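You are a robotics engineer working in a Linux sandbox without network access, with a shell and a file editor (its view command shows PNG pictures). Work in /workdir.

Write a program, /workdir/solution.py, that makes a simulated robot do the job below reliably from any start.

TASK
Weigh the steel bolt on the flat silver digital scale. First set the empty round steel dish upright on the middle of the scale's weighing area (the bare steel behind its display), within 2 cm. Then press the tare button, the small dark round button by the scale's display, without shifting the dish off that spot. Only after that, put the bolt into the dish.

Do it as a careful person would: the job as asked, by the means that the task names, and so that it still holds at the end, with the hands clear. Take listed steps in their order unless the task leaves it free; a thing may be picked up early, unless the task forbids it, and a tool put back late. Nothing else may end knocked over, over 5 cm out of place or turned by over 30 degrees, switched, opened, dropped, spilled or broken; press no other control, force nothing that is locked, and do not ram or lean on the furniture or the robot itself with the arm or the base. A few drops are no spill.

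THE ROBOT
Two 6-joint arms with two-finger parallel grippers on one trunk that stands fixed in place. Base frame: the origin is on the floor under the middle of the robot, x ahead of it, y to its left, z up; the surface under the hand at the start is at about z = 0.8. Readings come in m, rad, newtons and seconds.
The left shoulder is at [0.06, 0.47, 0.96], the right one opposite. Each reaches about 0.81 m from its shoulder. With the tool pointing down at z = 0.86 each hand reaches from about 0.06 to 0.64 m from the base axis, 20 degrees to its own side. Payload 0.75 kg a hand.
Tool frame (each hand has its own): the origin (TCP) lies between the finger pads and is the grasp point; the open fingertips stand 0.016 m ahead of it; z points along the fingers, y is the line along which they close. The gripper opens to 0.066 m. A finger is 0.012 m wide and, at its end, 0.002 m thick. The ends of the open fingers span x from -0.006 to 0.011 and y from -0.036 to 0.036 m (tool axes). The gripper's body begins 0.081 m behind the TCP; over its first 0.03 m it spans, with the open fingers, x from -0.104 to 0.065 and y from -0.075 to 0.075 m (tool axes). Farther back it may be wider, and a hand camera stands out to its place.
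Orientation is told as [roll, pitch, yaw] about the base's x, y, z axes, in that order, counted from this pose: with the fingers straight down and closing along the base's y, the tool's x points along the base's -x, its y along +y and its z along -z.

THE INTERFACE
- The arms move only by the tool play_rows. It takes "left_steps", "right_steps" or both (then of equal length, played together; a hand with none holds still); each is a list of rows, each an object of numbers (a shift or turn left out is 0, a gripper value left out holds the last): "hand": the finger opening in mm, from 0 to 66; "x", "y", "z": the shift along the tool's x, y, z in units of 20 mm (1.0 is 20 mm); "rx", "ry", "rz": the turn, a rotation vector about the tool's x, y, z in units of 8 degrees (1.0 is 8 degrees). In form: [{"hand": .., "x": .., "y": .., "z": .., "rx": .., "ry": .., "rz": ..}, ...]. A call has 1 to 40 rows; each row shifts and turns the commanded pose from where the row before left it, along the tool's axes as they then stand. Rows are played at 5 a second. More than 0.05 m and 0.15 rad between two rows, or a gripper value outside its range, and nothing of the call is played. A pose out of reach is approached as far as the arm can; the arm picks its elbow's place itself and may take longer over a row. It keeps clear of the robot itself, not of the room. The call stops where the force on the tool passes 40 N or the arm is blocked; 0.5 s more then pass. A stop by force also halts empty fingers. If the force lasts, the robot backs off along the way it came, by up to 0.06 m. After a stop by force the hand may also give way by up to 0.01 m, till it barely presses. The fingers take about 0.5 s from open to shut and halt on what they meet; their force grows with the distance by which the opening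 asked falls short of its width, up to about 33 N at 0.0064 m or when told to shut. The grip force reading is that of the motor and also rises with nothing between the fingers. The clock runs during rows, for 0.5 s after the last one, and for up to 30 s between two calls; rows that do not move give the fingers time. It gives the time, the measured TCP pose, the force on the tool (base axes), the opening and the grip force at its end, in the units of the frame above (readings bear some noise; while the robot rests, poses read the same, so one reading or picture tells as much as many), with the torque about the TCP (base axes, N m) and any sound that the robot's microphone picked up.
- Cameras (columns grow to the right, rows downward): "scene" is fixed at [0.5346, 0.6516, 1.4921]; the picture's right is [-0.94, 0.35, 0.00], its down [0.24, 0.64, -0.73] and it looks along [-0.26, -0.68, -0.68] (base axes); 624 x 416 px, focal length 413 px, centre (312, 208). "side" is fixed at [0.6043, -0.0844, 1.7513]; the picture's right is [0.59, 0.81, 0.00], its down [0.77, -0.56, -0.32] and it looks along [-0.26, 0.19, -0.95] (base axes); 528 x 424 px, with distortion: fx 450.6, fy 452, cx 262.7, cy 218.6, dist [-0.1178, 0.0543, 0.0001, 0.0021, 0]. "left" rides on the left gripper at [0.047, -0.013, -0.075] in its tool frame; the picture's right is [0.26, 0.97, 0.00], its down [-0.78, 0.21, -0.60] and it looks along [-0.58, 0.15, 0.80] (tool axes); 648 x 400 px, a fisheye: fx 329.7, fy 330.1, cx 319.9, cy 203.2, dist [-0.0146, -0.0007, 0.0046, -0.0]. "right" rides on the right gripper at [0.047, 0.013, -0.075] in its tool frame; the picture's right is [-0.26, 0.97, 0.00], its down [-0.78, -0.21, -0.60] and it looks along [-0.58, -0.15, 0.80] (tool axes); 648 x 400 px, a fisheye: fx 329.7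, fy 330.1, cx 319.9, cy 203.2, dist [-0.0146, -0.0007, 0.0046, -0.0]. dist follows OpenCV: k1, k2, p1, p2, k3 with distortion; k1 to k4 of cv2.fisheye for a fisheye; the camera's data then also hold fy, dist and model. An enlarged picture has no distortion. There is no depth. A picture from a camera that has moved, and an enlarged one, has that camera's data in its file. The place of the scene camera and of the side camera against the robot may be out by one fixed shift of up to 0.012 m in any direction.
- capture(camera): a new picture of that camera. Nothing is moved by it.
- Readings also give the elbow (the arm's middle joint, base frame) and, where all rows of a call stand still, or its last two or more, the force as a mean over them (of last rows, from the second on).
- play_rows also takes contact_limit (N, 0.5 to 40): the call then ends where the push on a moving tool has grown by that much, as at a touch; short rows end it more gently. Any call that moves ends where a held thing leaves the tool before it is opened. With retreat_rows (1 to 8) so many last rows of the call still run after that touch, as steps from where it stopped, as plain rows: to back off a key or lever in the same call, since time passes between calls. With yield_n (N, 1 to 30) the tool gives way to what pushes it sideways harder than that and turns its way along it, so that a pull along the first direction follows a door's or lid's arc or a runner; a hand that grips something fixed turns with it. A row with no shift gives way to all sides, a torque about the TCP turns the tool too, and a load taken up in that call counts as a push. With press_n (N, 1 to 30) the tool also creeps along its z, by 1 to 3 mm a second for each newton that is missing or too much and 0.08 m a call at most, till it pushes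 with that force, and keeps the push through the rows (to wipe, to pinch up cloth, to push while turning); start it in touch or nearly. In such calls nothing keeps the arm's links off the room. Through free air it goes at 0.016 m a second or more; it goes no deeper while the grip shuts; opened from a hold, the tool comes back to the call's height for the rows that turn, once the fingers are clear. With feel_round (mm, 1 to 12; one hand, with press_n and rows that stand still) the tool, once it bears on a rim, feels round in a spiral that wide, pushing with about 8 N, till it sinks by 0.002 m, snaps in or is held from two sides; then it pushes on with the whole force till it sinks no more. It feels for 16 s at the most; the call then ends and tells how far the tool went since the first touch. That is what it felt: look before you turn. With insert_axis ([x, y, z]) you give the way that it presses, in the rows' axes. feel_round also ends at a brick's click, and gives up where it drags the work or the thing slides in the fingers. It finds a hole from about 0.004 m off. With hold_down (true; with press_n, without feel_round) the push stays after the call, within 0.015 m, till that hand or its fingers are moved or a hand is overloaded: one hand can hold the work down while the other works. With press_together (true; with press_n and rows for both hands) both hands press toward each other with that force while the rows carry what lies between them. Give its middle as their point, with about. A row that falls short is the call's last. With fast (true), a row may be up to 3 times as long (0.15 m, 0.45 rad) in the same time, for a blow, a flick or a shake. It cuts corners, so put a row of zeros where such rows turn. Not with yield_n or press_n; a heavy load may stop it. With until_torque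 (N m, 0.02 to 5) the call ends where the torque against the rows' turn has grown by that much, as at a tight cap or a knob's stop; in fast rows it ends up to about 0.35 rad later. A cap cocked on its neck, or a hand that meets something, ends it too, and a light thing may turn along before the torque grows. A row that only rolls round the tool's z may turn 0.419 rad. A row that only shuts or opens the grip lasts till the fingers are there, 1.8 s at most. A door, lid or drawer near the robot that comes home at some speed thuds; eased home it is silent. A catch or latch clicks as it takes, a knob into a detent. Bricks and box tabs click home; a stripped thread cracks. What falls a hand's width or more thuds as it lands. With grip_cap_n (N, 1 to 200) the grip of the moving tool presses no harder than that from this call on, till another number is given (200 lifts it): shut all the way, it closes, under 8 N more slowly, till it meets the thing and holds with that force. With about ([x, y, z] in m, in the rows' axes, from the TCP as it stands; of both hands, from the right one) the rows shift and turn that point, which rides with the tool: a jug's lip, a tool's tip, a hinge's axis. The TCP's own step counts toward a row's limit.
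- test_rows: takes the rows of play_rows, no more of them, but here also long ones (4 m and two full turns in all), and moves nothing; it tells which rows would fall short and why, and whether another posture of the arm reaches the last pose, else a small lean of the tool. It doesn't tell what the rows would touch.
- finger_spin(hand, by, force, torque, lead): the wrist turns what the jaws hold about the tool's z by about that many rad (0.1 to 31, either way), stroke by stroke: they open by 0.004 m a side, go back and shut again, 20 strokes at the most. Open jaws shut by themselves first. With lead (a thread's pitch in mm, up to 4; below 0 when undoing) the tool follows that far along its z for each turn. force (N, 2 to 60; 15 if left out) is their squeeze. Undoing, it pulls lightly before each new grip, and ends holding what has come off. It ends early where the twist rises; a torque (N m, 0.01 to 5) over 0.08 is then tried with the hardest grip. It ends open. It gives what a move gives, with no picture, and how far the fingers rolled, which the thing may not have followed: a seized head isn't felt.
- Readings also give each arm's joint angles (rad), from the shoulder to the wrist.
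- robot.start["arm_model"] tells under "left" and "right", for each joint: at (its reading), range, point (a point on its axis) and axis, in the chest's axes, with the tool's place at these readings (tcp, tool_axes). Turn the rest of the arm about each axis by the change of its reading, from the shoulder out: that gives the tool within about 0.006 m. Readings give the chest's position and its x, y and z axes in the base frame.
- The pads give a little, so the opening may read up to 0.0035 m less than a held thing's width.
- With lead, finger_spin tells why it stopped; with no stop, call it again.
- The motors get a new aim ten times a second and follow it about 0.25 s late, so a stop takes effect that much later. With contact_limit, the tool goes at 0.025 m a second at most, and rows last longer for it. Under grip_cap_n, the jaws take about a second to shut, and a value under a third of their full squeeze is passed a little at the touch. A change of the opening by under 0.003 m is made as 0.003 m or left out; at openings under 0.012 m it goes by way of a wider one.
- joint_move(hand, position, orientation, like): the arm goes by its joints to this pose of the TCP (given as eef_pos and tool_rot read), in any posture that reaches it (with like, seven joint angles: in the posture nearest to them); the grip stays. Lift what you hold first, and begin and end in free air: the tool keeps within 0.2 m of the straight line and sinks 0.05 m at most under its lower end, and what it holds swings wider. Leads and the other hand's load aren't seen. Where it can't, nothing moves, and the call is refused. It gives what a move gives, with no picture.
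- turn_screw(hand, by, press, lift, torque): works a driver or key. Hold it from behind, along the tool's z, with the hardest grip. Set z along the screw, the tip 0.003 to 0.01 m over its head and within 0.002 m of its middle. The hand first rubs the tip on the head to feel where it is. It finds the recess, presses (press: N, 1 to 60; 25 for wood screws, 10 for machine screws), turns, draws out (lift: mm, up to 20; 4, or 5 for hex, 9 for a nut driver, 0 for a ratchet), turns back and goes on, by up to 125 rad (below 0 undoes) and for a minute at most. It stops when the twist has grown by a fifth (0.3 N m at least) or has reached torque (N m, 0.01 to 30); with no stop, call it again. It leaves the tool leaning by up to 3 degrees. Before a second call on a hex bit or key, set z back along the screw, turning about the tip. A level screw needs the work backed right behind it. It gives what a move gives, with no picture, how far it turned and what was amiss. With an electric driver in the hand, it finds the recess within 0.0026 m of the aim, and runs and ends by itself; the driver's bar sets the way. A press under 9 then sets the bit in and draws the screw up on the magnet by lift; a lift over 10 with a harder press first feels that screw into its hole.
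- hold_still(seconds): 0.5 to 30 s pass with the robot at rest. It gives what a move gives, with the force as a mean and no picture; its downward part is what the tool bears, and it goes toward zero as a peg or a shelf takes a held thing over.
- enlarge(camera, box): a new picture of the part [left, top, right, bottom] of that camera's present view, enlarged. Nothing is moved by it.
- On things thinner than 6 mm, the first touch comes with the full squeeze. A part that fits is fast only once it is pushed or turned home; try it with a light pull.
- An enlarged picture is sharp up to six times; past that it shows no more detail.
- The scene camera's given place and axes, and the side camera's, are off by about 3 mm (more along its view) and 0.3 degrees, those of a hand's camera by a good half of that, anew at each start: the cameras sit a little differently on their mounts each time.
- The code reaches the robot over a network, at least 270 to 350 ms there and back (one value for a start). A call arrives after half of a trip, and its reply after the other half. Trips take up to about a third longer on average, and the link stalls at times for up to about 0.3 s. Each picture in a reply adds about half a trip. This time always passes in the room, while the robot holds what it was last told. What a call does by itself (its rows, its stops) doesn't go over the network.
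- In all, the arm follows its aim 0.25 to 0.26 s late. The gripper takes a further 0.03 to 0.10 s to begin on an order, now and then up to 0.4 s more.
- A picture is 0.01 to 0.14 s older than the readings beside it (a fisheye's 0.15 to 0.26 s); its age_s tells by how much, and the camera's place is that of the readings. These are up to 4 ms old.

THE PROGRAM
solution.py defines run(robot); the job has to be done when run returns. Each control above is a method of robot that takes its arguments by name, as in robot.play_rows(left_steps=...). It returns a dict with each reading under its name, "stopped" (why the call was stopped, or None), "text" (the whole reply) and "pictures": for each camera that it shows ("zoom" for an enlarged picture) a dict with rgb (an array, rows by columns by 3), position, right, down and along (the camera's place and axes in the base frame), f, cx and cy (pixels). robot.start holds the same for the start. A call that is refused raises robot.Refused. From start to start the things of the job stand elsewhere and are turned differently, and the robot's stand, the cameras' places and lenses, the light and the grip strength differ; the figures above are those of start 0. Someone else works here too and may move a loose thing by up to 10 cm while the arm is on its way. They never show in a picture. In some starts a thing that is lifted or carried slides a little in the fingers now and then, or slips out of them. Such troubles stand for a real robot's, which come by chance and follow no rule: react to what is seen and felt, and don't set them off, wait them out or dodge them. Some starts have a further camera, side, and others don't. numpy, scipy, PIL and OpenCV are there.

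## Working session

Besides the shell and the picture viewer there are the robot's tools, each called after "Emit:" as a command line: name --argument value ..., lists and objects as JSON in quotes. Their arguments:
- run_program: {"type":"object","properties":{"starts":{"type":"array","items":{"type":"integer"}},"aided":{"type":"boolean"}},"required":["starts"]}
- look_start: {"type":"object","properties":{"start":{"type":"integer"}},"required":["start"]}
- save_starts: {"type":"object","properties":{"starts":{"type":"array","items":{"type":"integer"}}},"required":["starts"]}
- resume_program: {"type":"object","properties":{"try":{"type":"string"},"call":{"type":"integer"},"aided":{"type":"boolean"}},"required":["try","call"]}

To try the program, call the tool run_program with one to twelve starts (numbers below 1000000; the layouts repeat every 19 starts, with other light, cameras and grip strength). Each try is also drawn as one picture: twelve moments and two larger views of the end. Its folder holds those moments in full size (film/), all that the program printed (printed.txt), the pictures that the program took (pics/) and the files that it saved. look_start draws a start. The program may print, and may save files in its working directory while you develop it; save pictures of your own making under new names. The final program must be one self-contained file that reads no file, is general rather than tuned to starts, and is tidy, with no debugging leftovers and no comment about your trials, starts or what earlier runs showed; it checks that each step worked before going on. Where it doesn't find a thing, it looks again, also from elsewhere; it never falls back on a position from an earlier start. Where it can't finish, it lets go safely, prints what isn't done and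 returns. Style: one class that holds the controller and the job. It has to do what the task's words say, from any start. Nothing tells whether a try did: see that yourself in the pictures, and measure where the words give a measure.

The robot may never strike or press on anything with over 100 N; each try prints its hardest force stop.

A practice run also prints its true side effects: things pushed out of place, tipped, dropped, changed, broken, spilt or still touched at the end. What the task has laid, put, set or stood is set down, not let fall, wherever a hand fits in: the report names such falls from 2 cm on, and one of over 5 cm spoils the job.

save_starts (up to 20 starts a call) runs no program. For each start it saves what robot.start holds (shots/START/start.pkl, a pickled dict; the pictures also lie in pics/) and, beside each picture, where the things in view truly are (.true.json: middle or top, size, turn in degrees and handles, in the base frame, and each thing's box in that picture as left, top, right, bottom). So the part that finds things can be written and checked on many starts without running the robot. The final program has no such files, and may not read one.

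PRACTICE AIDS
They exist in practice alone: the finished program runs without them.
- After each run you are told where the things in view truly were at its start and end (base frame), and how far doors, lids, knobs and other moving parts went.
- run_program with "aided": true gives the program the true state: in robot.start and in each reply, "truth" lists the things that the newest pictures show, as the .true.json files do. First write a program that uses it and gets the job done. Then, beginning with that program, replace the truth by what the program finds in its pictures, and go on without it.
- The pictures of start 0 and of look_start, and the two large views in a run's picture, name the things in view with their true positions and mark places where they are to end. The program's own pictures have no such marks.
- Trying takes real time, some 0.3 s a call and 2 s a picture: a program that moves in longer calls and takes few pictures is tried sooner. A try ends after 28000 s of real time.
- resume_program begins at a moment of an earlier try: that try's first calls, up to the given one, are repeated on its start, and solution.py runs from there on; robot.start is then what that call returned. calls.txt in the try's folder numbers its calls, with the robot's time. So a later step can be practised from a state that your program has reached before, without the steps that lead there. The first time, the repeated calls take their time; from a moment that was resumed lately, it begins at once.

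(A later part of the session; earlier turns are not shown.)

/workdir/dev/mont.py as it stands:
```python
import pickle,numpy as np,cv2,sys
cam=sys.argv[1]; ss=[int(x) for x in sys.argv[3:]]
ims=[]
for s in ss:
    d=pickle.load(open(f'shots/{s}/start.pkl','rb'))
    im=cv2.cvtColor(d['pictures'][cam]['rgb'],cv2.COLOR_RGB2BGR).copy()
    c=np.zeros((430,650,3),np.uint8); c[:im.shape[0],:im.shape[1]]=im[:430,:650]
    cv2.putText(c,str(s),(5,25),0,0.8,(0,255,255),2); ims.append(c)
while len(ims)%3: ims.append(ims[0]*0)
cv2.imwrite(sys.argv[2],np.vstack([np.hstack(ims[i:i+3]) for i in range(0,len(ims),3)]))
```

View /workdir/dev/m1.png

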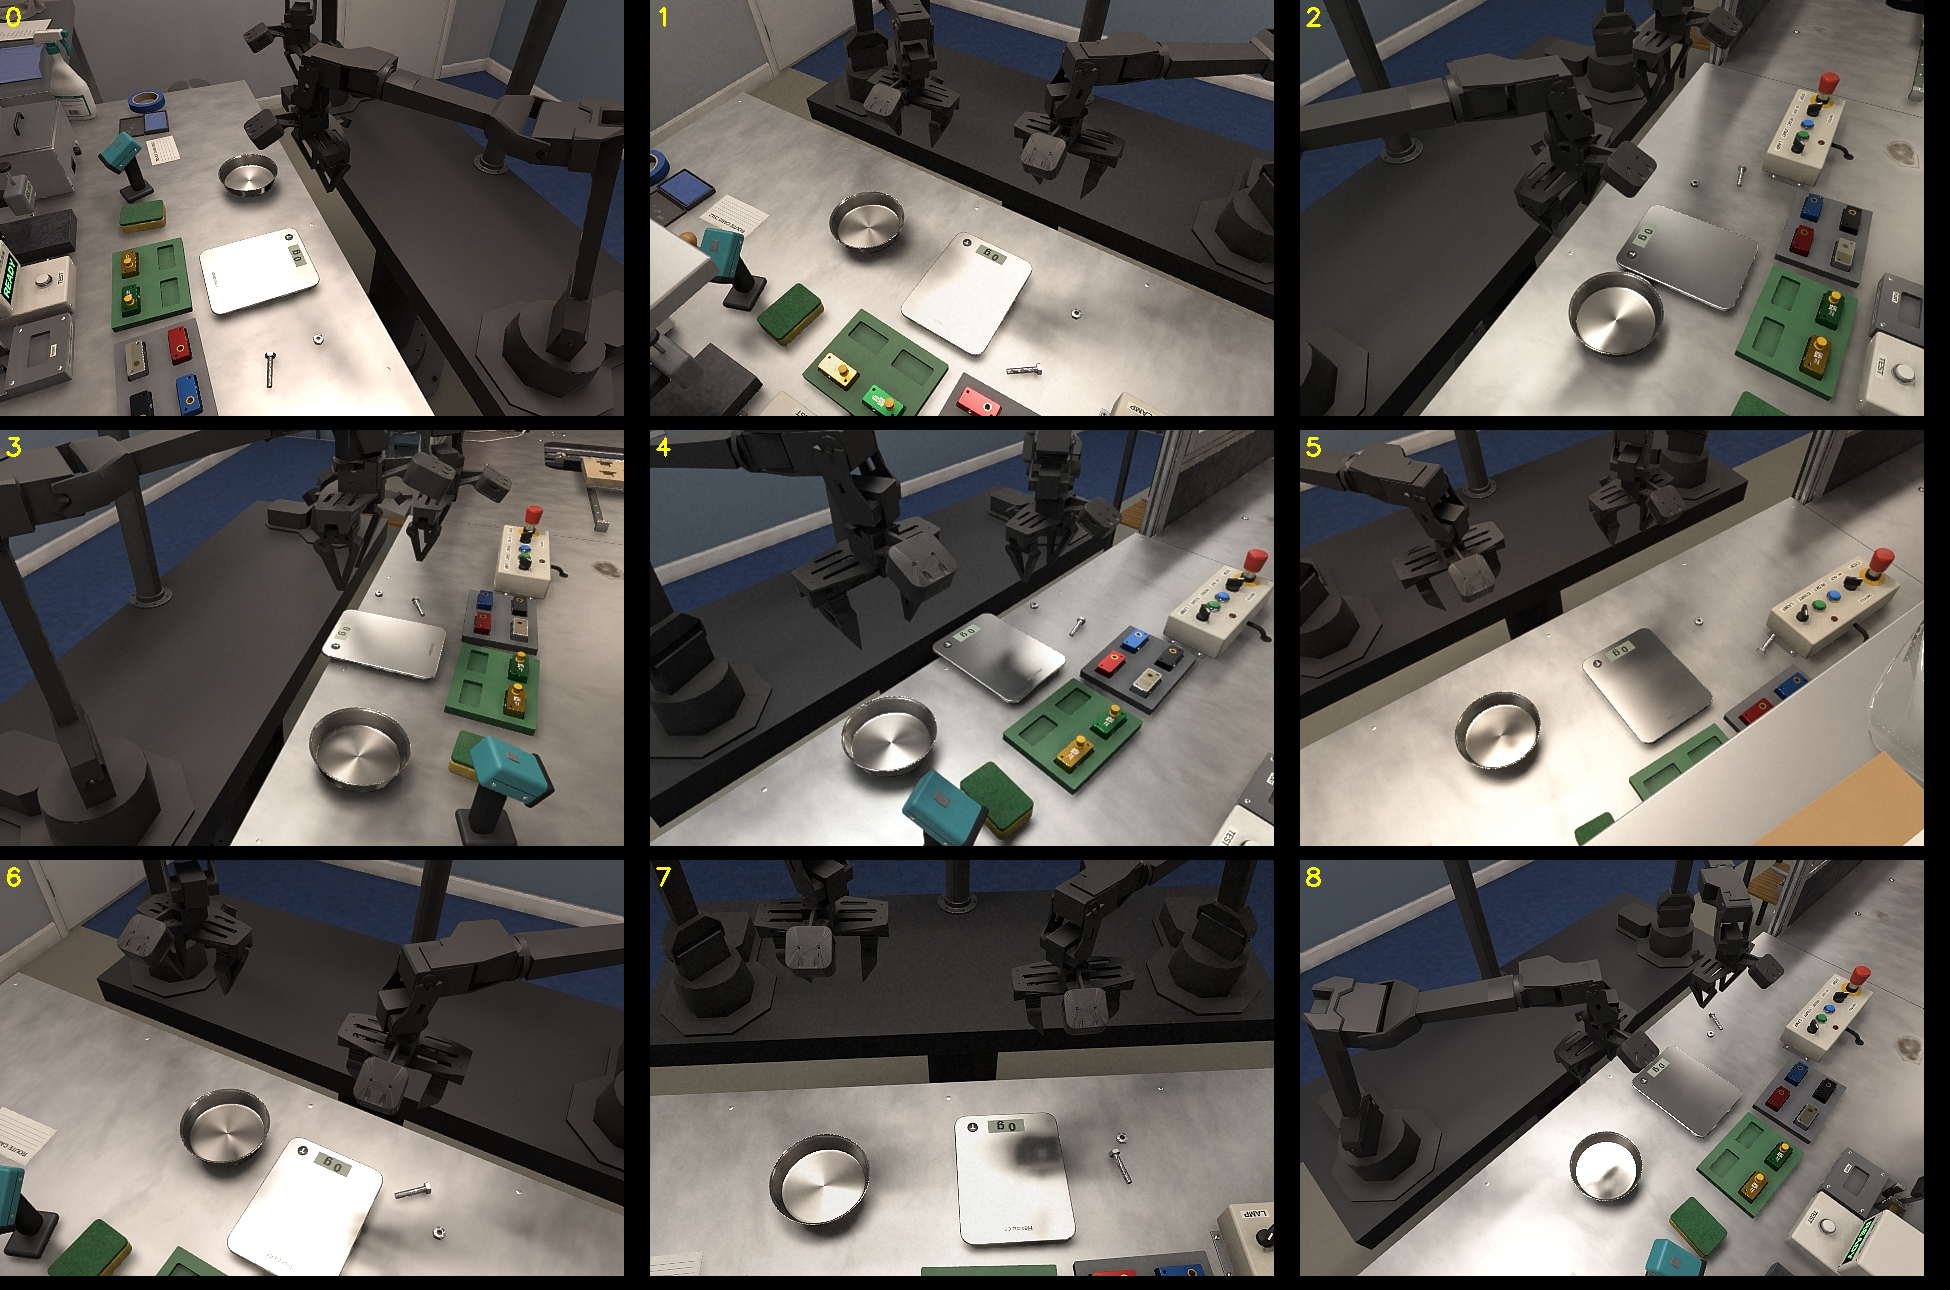

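View /workdir/dev/m2.png

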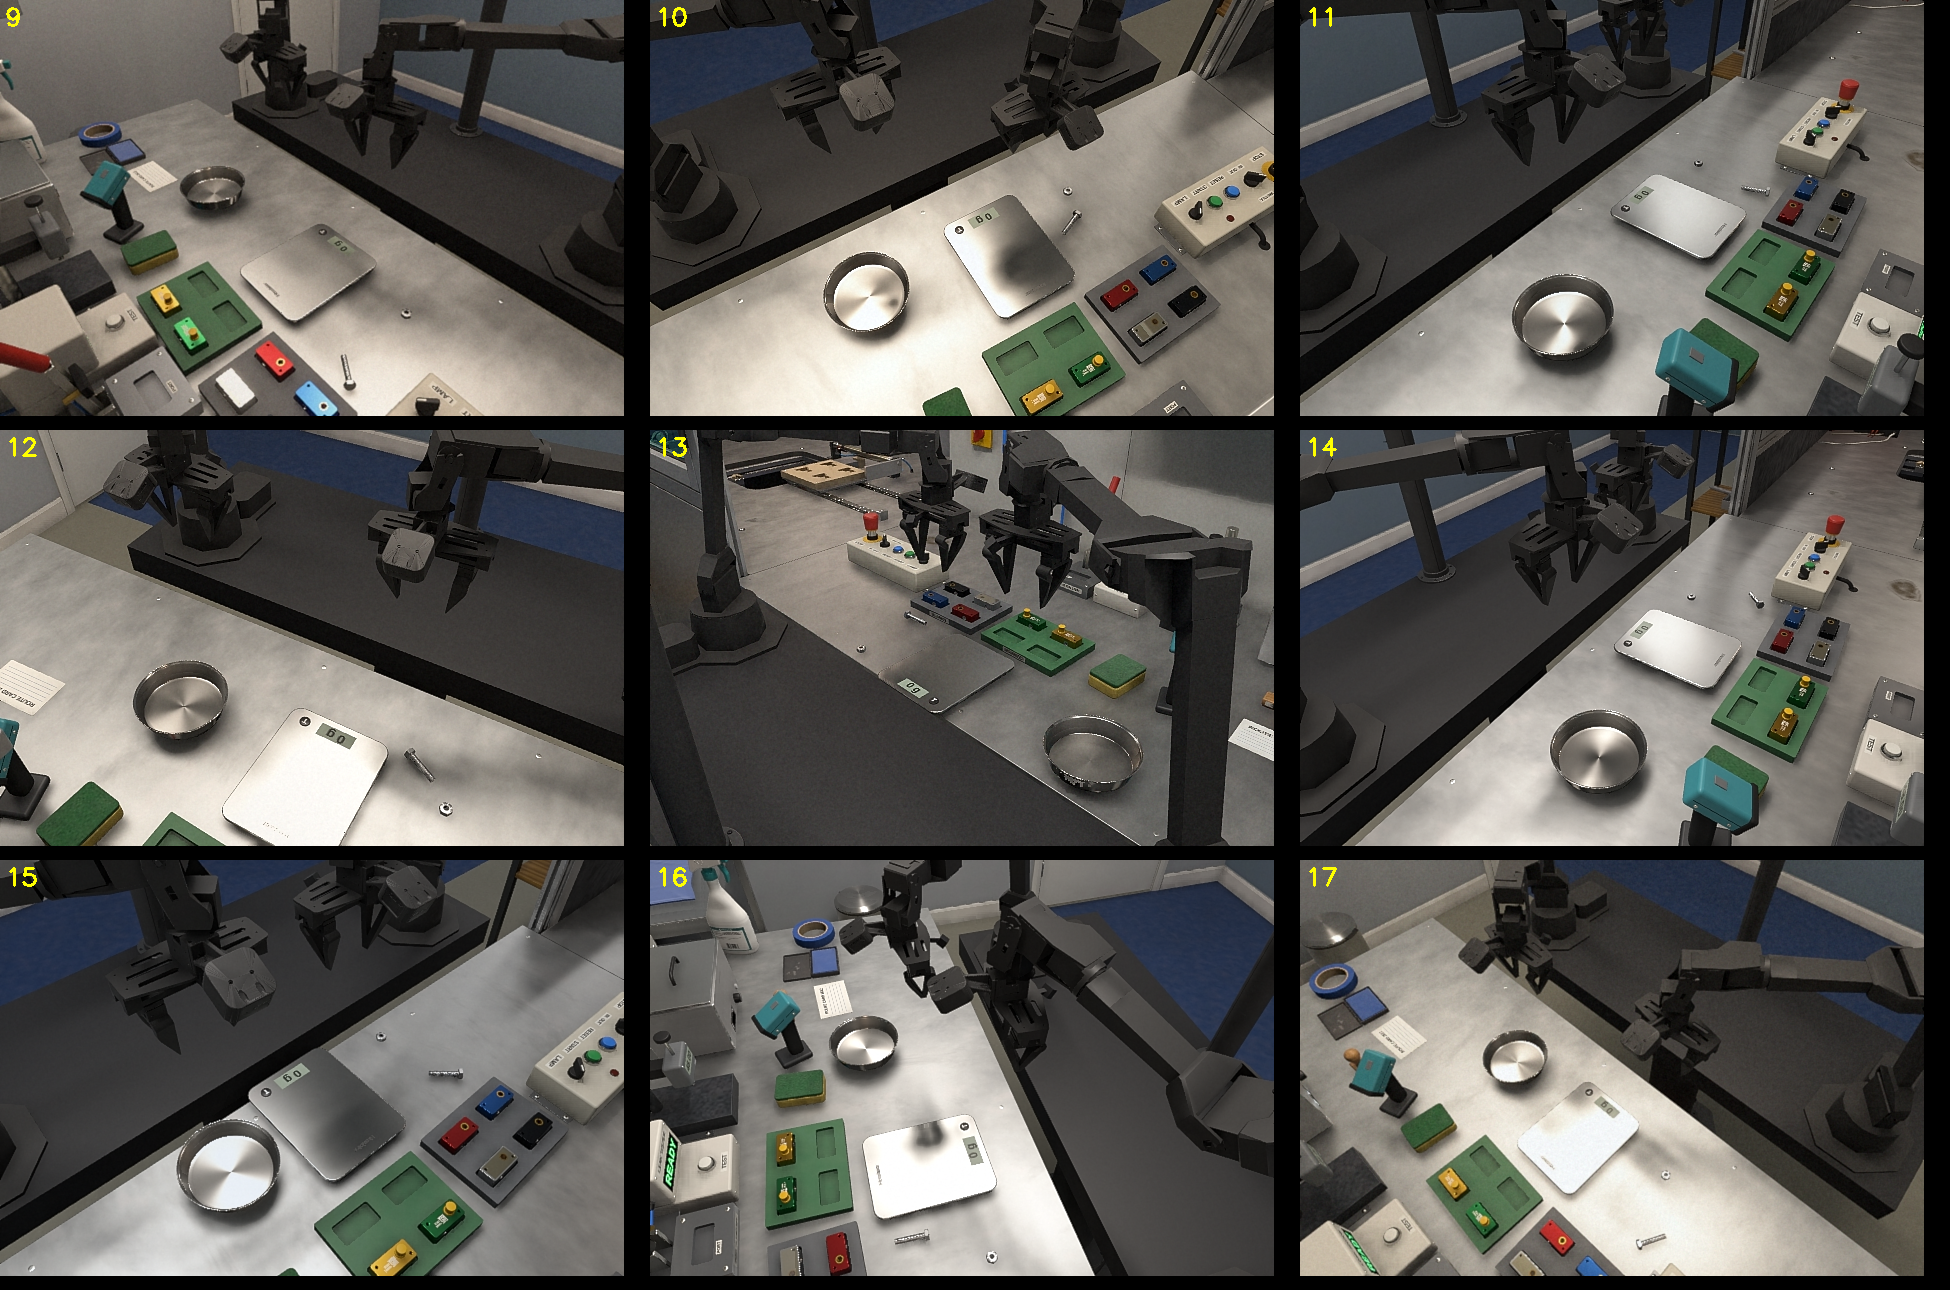

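```bash
cd /workdir; python3 dev/mont.py side dev/m1.png 0 1 2 3 4 5 6 7 8 9 10 11;  python3 dev/mont.py left dev/m2.png 1 2 3 4 5 6 7 8 13; python3 dev/mont.py right dev/m3.png 1 2 3 4 5 6 7 8 13
```

```text
(no output)
```

View /workdir/dev/m1.png

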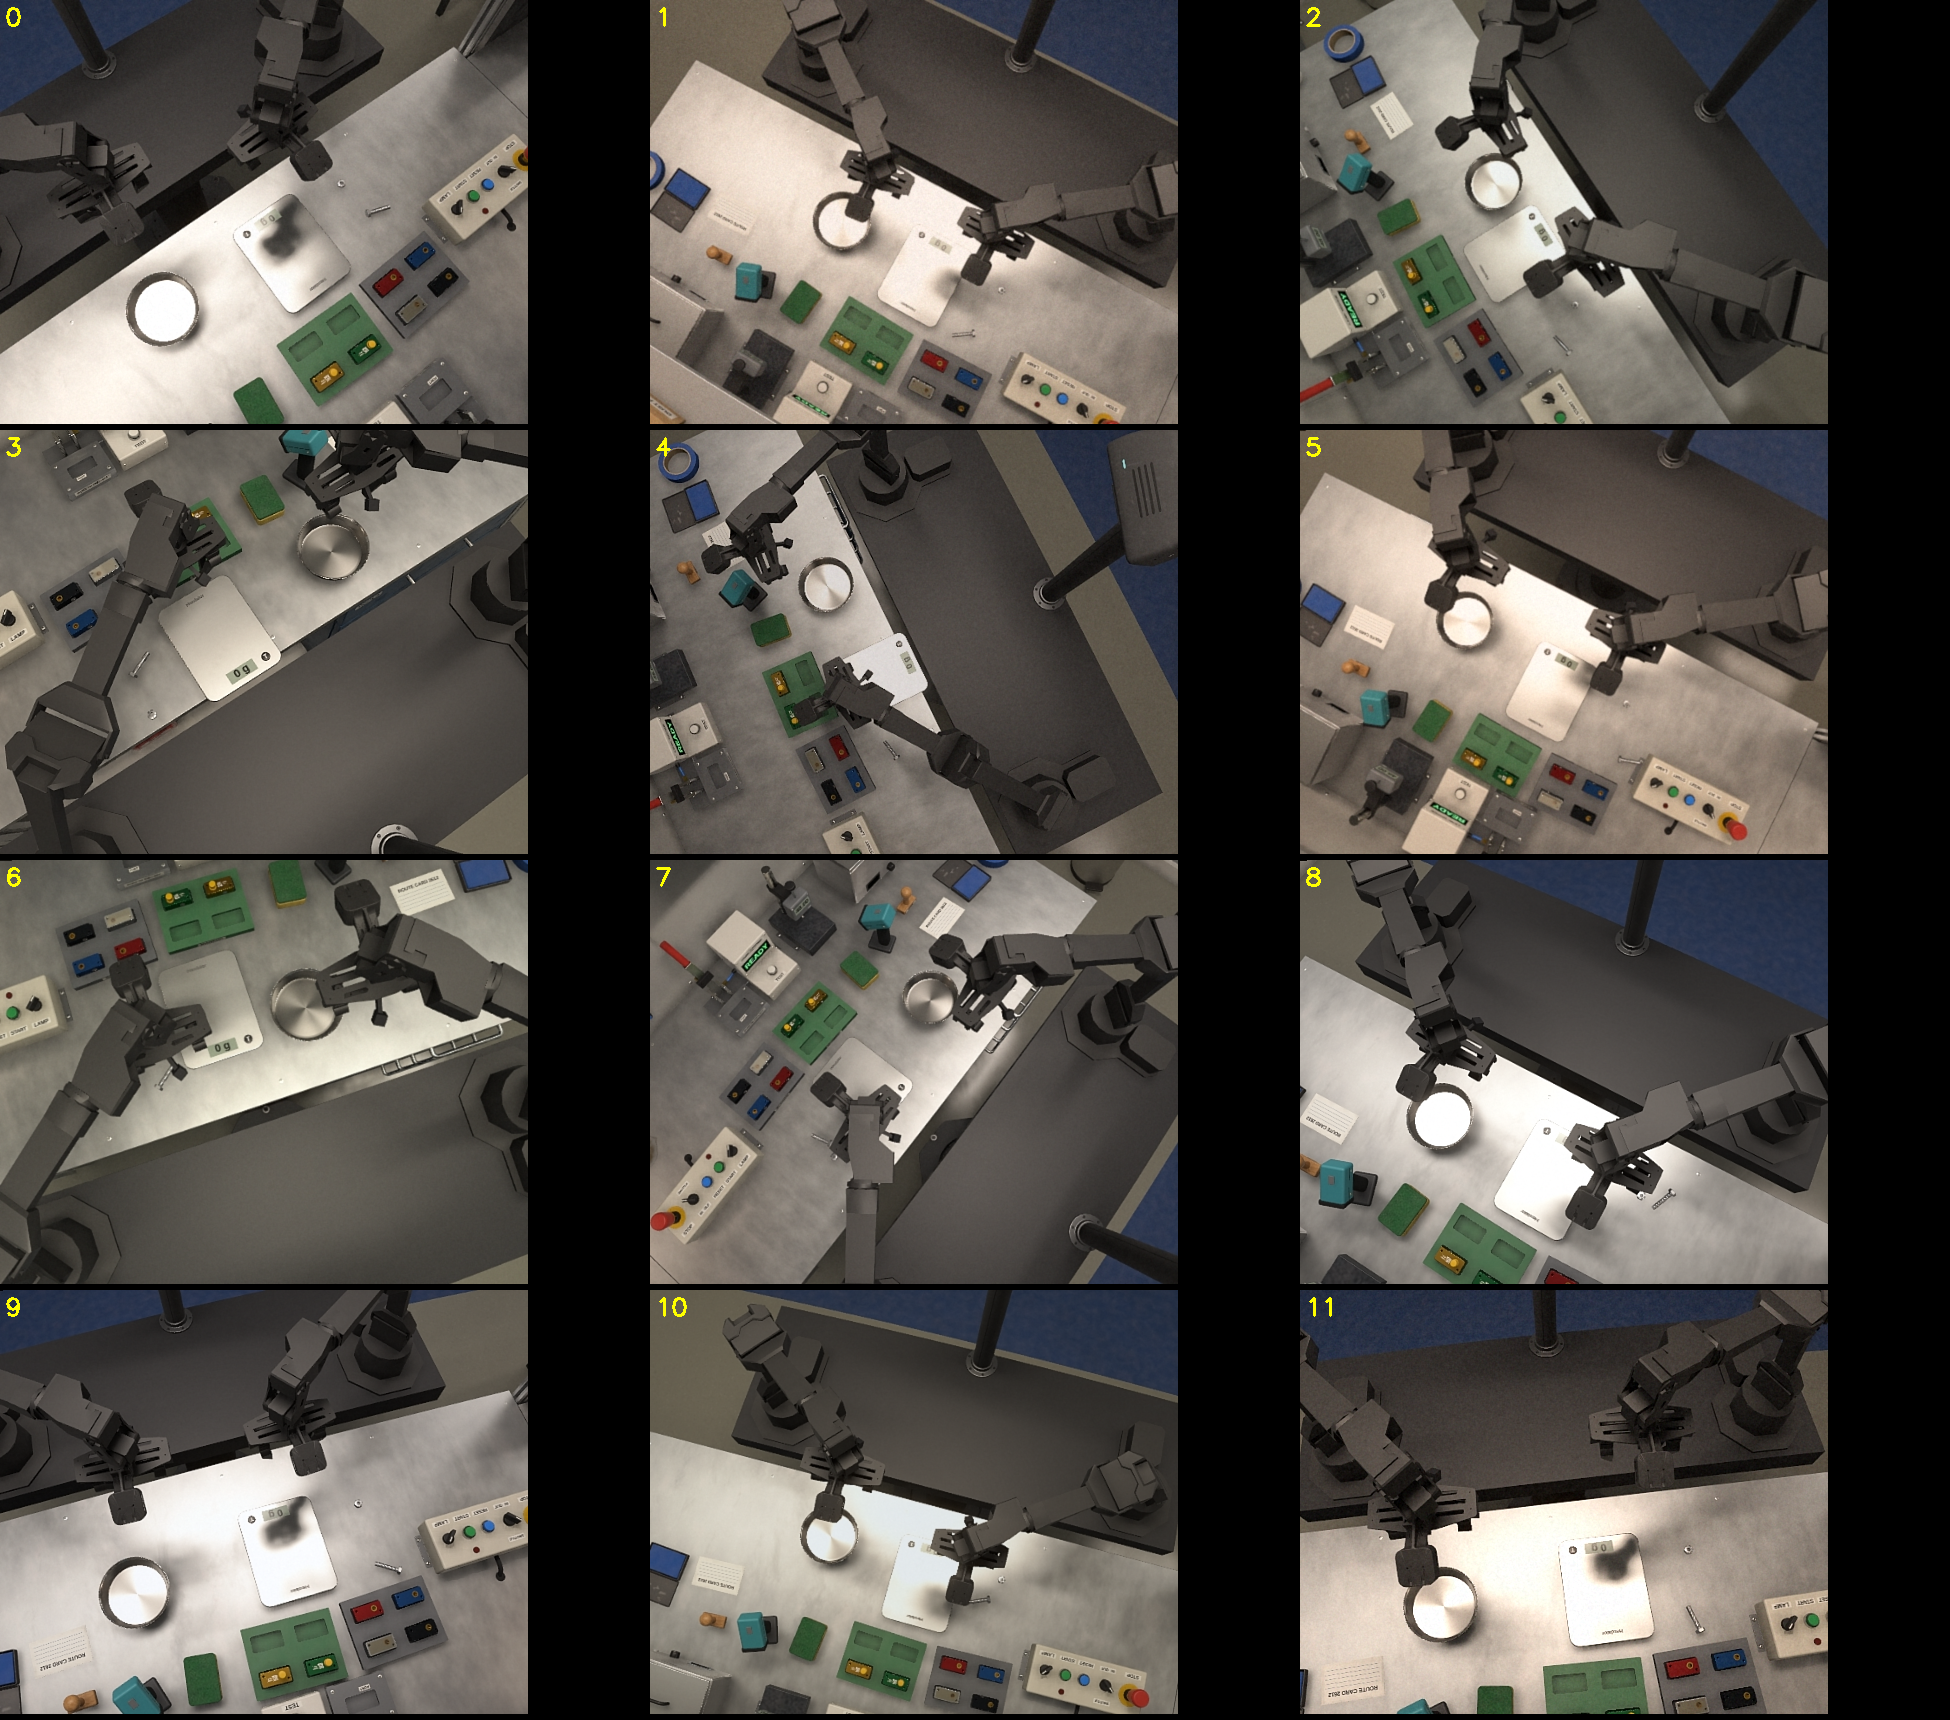

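View /workdir/dev/m2.png

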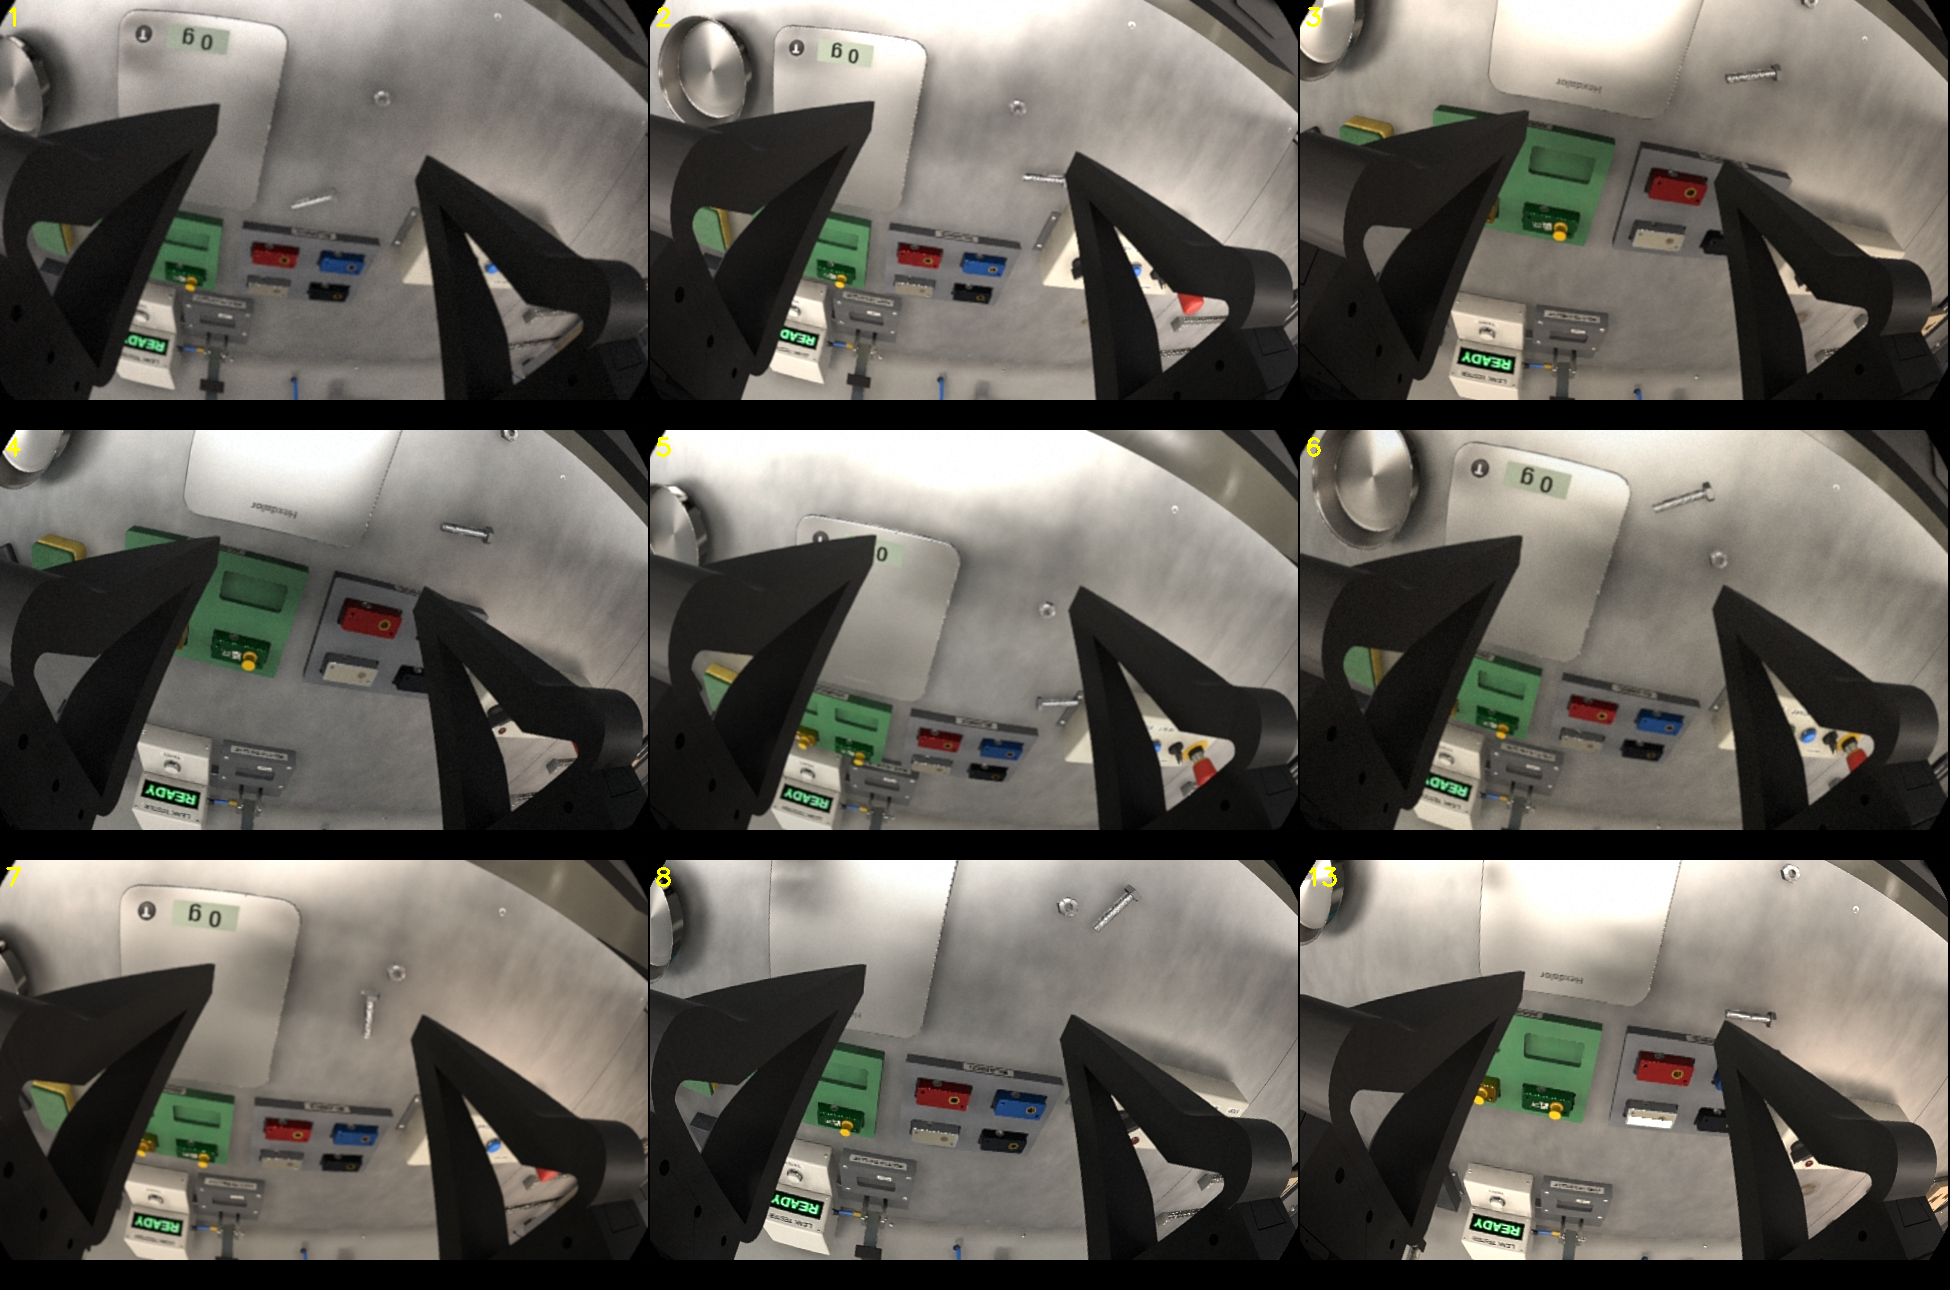

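View /workdir/dev/m3.png

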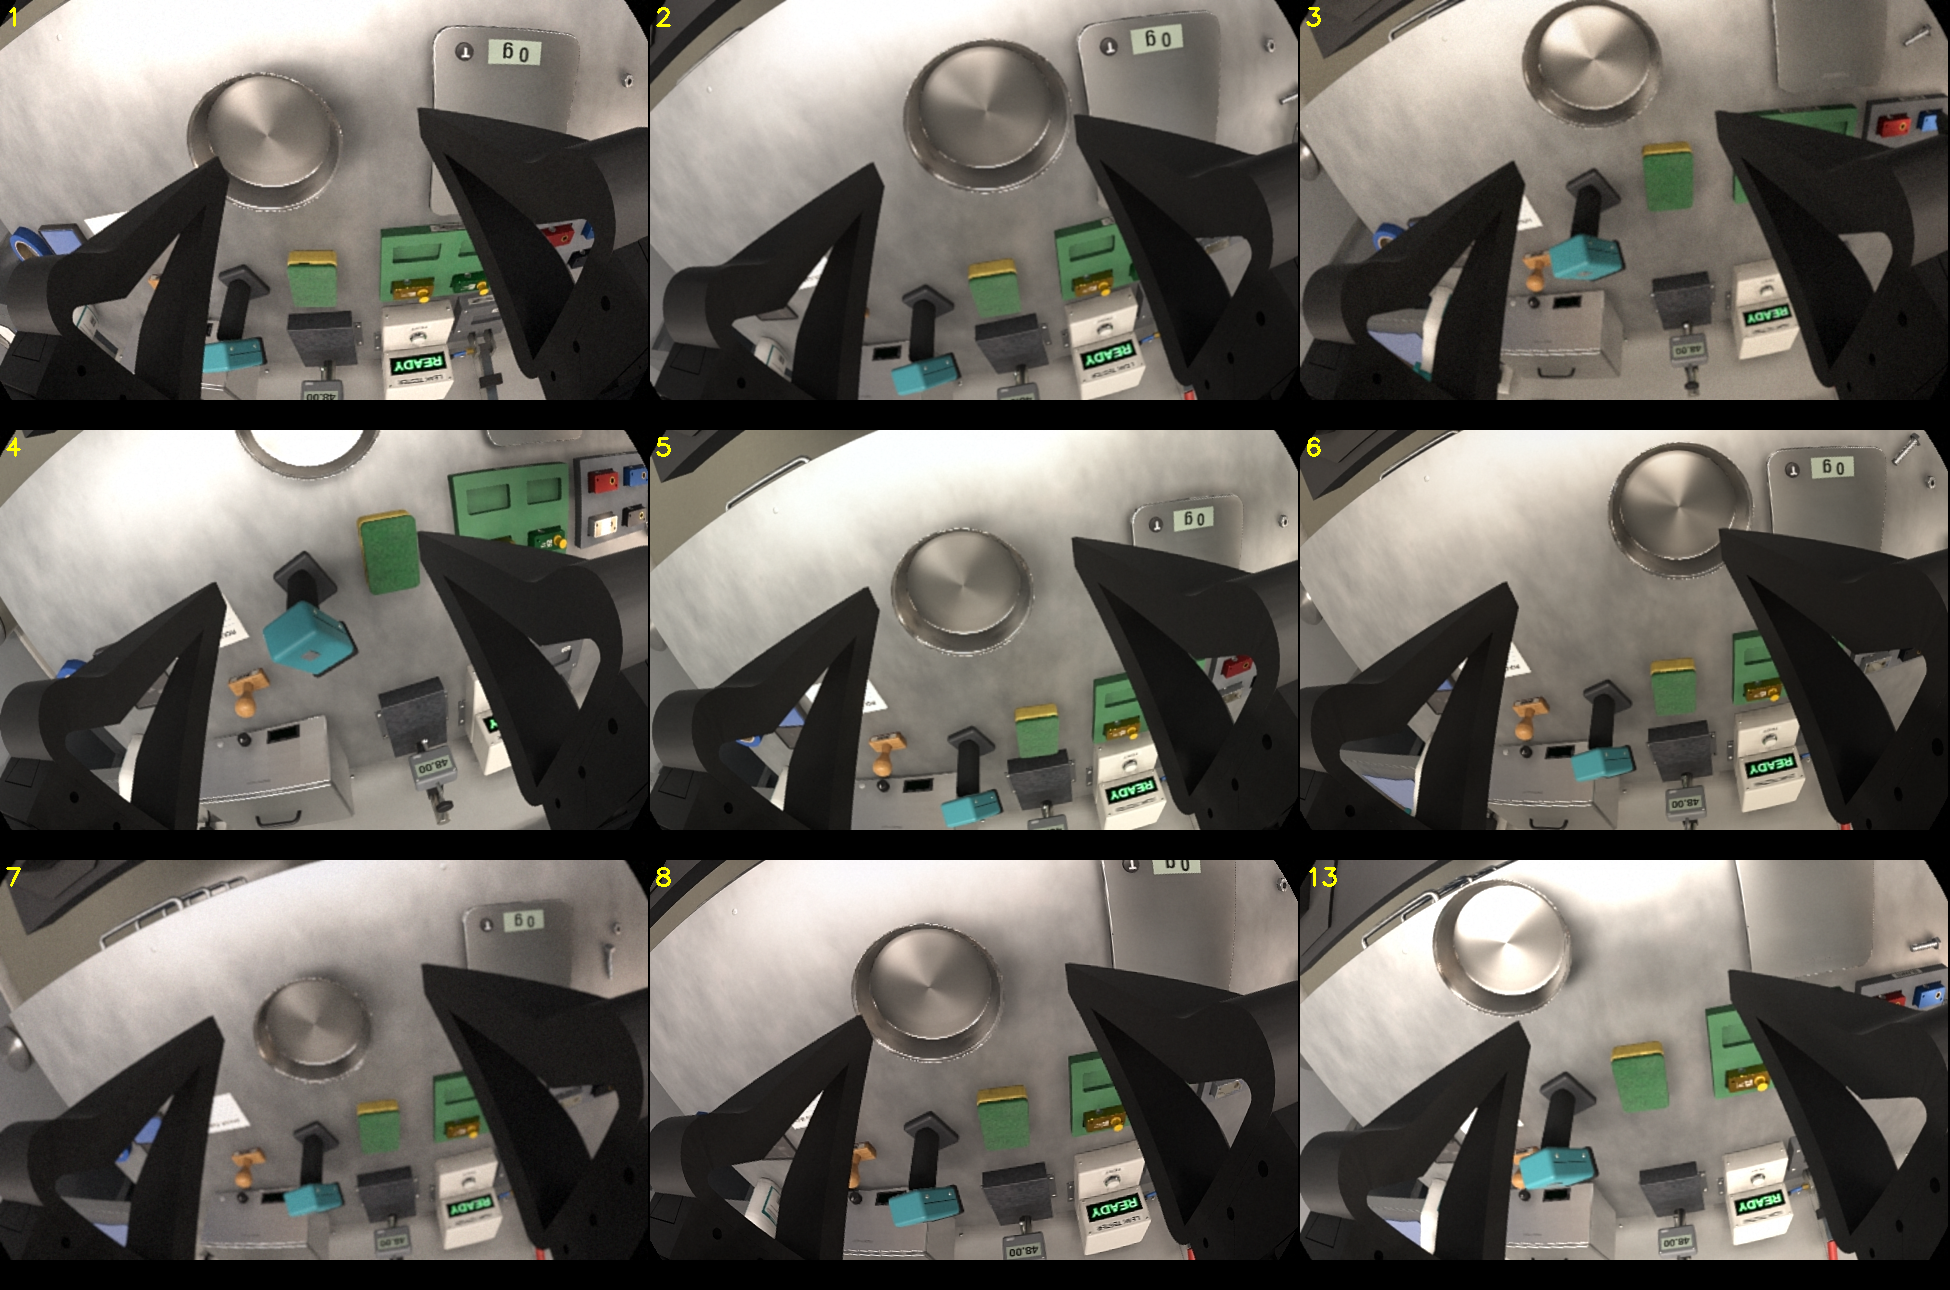

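```bash
cd /workdir; cat > solution.py <<'E'
import numpy as np, pickle, time
def run(robot):
    s=robot.start
    print(s.keys())
    print(s.get('truth'))
    r=robot.play_rows(left_steps=[{"z":1.0}]*3)
    print(r['text']); print(r.keys(), list(r['pictures']))
    r=robot.play_rows(left_steps=[{"z":0.0}]*3)
    print(r['text'])
    r=robot.play_rows(left_steps=[{"z":0.0,"hand":0}]*3)
    print(r['text'])
    r=robot.play_rows(left_steps=[{"z":-1.0}]*3)
    print(r['text'])
    r=robot.capture(camera='left')
    print(r['text']); print(r.keys(), list(r['pictures'])); print(r.get('truth'))
    r=robot.enlarge(camera='scene',box=[190,200,340,330])
    print(r['text']); print({k:(v if k!='rgb' else v.shape) for k,v in r['pictures']['zoom'].items()})
    r=robot.enlarge(camera='left',box=[170,20,380,150])
    print(r['text']); print({k:(v if k!='rgb' else v.shape) for k,v in r['pictures']['zoom'].items()})
    r=robot.enlarge(camera='scene',box=[210,140,290,205])
    r=robot.hold_still(seconds=0.5)
    print(r['text'])
    r=robot.test_rows(left_steps=[{"y":20.0}])
    print(r)
E
```

```text
(no output)
```

Emit:
run_program --starts '[0]' --aided true

```text
start 0: the program ran to its end; ended at 10 s after 10 calls; force stops 0; side effects: none; picture: runs/002_start0/film.png
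truly, at the start (base frame, m): steel parts dish middle [0.395, -0.187, 0.821], turned -95.0 degrees; parts scale pan top [0.468, 0.1, 0.818], turned -90.0 degrees; parts scale tare button middle [0.364, 0.045, 0.819], slid to -0.0 (shut 0.0, open 0.002); bolt middle [0.489, 0.315, 0.809], turned 70.0 degrees; screw dish top [0.395, -0.187, 0.814], turned -95.0 degrees; parts scale middle [0.45, 0.1, 0.809], turned -90.0 degrees; nut middle [0.39, 0.29, 0.804], turned -90.0 degrees; valve housing middle [0.625, 0.222, 0.819], turned -89.0 degrees; valve housing middle [0.623, 0.316, 0.819], turned -89.0 degrees; part tray middle [0.662, 0.05, 0.808], turned -92.0 degrees; dust plug middle [0.698, 0.109, 0.835], turned -92.0 degrees; part tray middle [0.66, 0.27, 0.808], turned -89.0 degrees; valve housing middle [0.7, 0.096, 0.819], turned -92.0 degrees; dust plug middle [0.695, 0.015, 0.835], turned -92.0 degrees; cell lamp switch middle [0.595, 0.432, 0.867], turned to 90.0 degrees (shut 0.0, open 90.0); valve housing middle [0.697, 0.224, 0.819], turned -89.0 degrees
truly, at the end (base frame, m): steel parts dish middle [0.395, -0.187, 0.821], turned -95.0 degrees; parts scale pan top [0.468, 0.1, 0.818], turned -90.0 degrees; parts scale tare button middle [0.364, 0.045, 0.819], slid to -0.0 (shut 0.0, open 0.002); bolt middle [0.489, 0.315, 0.809], turned 70.0 degrees; screw dish top [0.395, -0.187, 0.814], turned -95.0 degrees; parts scale middle [0.45, 0.1, 0.809], turned -90.0 degrees; nut middle [0.39, 0.29, 0.804], turned -90.0 degrees; valve housing middle [0.625, 0.222, 0.819], turned -89.0 degrees; valve housing middle [0.623, 0.316, 0.819], turned -89.0 degrees; part tray middle [0.662, 0.05, 0.808], turned -92.0 degrees; dust plug middle [0.698,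 0.109, 0.835], turned -92.0 degrees; part tray middle [0.66, 0.27, 0.808], turned -89.0 degrees; valve housing middle [0.7, 0.096, 0.819], turned -92.0 degrees; dust plug middle [0.695, 0.015, 0.835], turned -92.0 degrees; cell lamp switch middle [0.595, 0.432, 0.867], turned to 90.0 degrees (shut 0.0, open 90.0); valve housing middle [0.697, 0.224, 0.819], turned -89.0 degrees
truly, parts that move: parts scale tare button slides from 0 (shut) to 2 (open) mm: -0 at the start, -0 to -0 on the way, -0 at the end; cell lamp switch turns from 0 (shut) to 90 (open) degrees: 90 at the start, 90 to 90 on the way, 90 at the end
-0.382, 1.248]
chest position: [-0.0001, -0.0, 0.9601]
chest axes: [[1.0, 0.0, 0.0], [0.0, 1.0, 0.0], [0.0, 0.0, 1.0]]
{'stopped': None, 'text': 'every row is in reach', 'every row is in reach': '', 'truth': [{'name': 'steel parts dish', 'centre': [0.395, -0.187, 0.821], 'size': [0.15, 0.146, 0.042], 'yaw': -95.0, 'tilt': 0, 'foot_top_z': [0.8, 0.842]}, {'name': 'parts scale pan', 'top': [0.468, 0.1, 0.818], 'size': [0.146, 0.14], 'yaw': -90.0}, {'name': 'parts scale tare button', 'centre': [0.364, 0.045, 0.819], 'handles': [[0.364, 0.045, 0.821]], 'moves': 'slides', 'axis': [0.0, 0.0, -1.0], 'now': -0.0, 'shut_open': [0.0, 0.002]}, {'name': 'bolt', 'centre': [0.489, 0.315, 0.809], 'size': [0.058, 0.02, 0.017], 'yaw': 70.0, 'tilt': 0, 'foot_top_z': [0.8, 0.817]}, {'name': 'screw dish', 'top': [0.395, -0.187, 0.814], 'size': [0.094, 0.094], 'yaw': -95.0}, {'name': 'parts scale', 'centre': [0.45, 0.1, 0.809], 'size': [0.17, 0.22, 0.018], 'yaw': -90.0, 'tilt': 0, 'foot_top_z': [0.8, 0.818]}, {'name': 'nut', 'centre': [0.39, 0.29, 0.804], 'size': [0.019, 0.016, 0.008], 'yaw': -90.0, 'tilt': 0, 'foot_top_z': [0.8, 0.808]}, {'name': 'valve housing', 'centre':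 [0.625, 0.222, 0.819], 'size': [0.06, 0.028, 0.022], 'yaw': -89.0, 'tilt': 0, 'foot_top_z': [0.808, 0.83]}, {'name': 'valve housing', 'centre': [0.623, 0.316, 0.819], 'size': [0.06, 0.028, 0.022], 'yaw': -89.0, 'tilt': 0, 'foot_top_z': [0.808, 0.83]}, {'name': 'part tray', 'centre': [0.662, 0.05, 0.808], 'size': [0.19, 0.144, 0.016], 'yaw': -92.0, 'tilt': 0, 'foot_top_z': [0.8, 0.816]}, {'name': 'dust plug', 'centre': [0.698, 0.109, 0.835], 'size': [0.015, 0.015, 0.021], 'yaw': -92.0, 'tilt': 0, 'foot_top_z': [0.824, 0.845]}, {'name': 'part tray', 'centre': [0.66, 0.27, 0.808], 'size': [0.19, 0.144, 0.016], 'yaw': -89.0, 'tilt': 0, 'foot_top_z': [0.8, 0.816]}, {'name': 'valve housing', 'centre': [0.7, 0.096, 0.819], 'size': [0.06, 0.028, 0.022], 'yaw': -92.0, 'tilt': 0, 'foot_top_z': [0.808, 0.83]}, {'name': 'dust plug', 'centre': [0.695, 0.015, 0.835], 'size': [0.015, 0.015, 0.021], 'yaw': -92.0, 'tilt': 0, 'foot_top_z': [0.824, 0.845]}, {'name': 'cell lamp switch', 'centre': [0.595, 0.432, 0.867], 'handles': [[0.595, 0.432, 0.874]], 'moves': 'turns', 'axis': [0.0, 0.0, -1.0], 'pivot': [0.595, 0.432, 0.855], 'now': 90.0, 'shut_open': [0.0, 90.0]}, {'name': 'valve housing', 'centre': [0.697, 0.224, 0.819], 'size': [0.06, 0.028, 0.022], 'yaw': -89.0, 'tilt': 0, 'foot_top_z': [0.808, 0.83]}], 'pictures': {}}
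```

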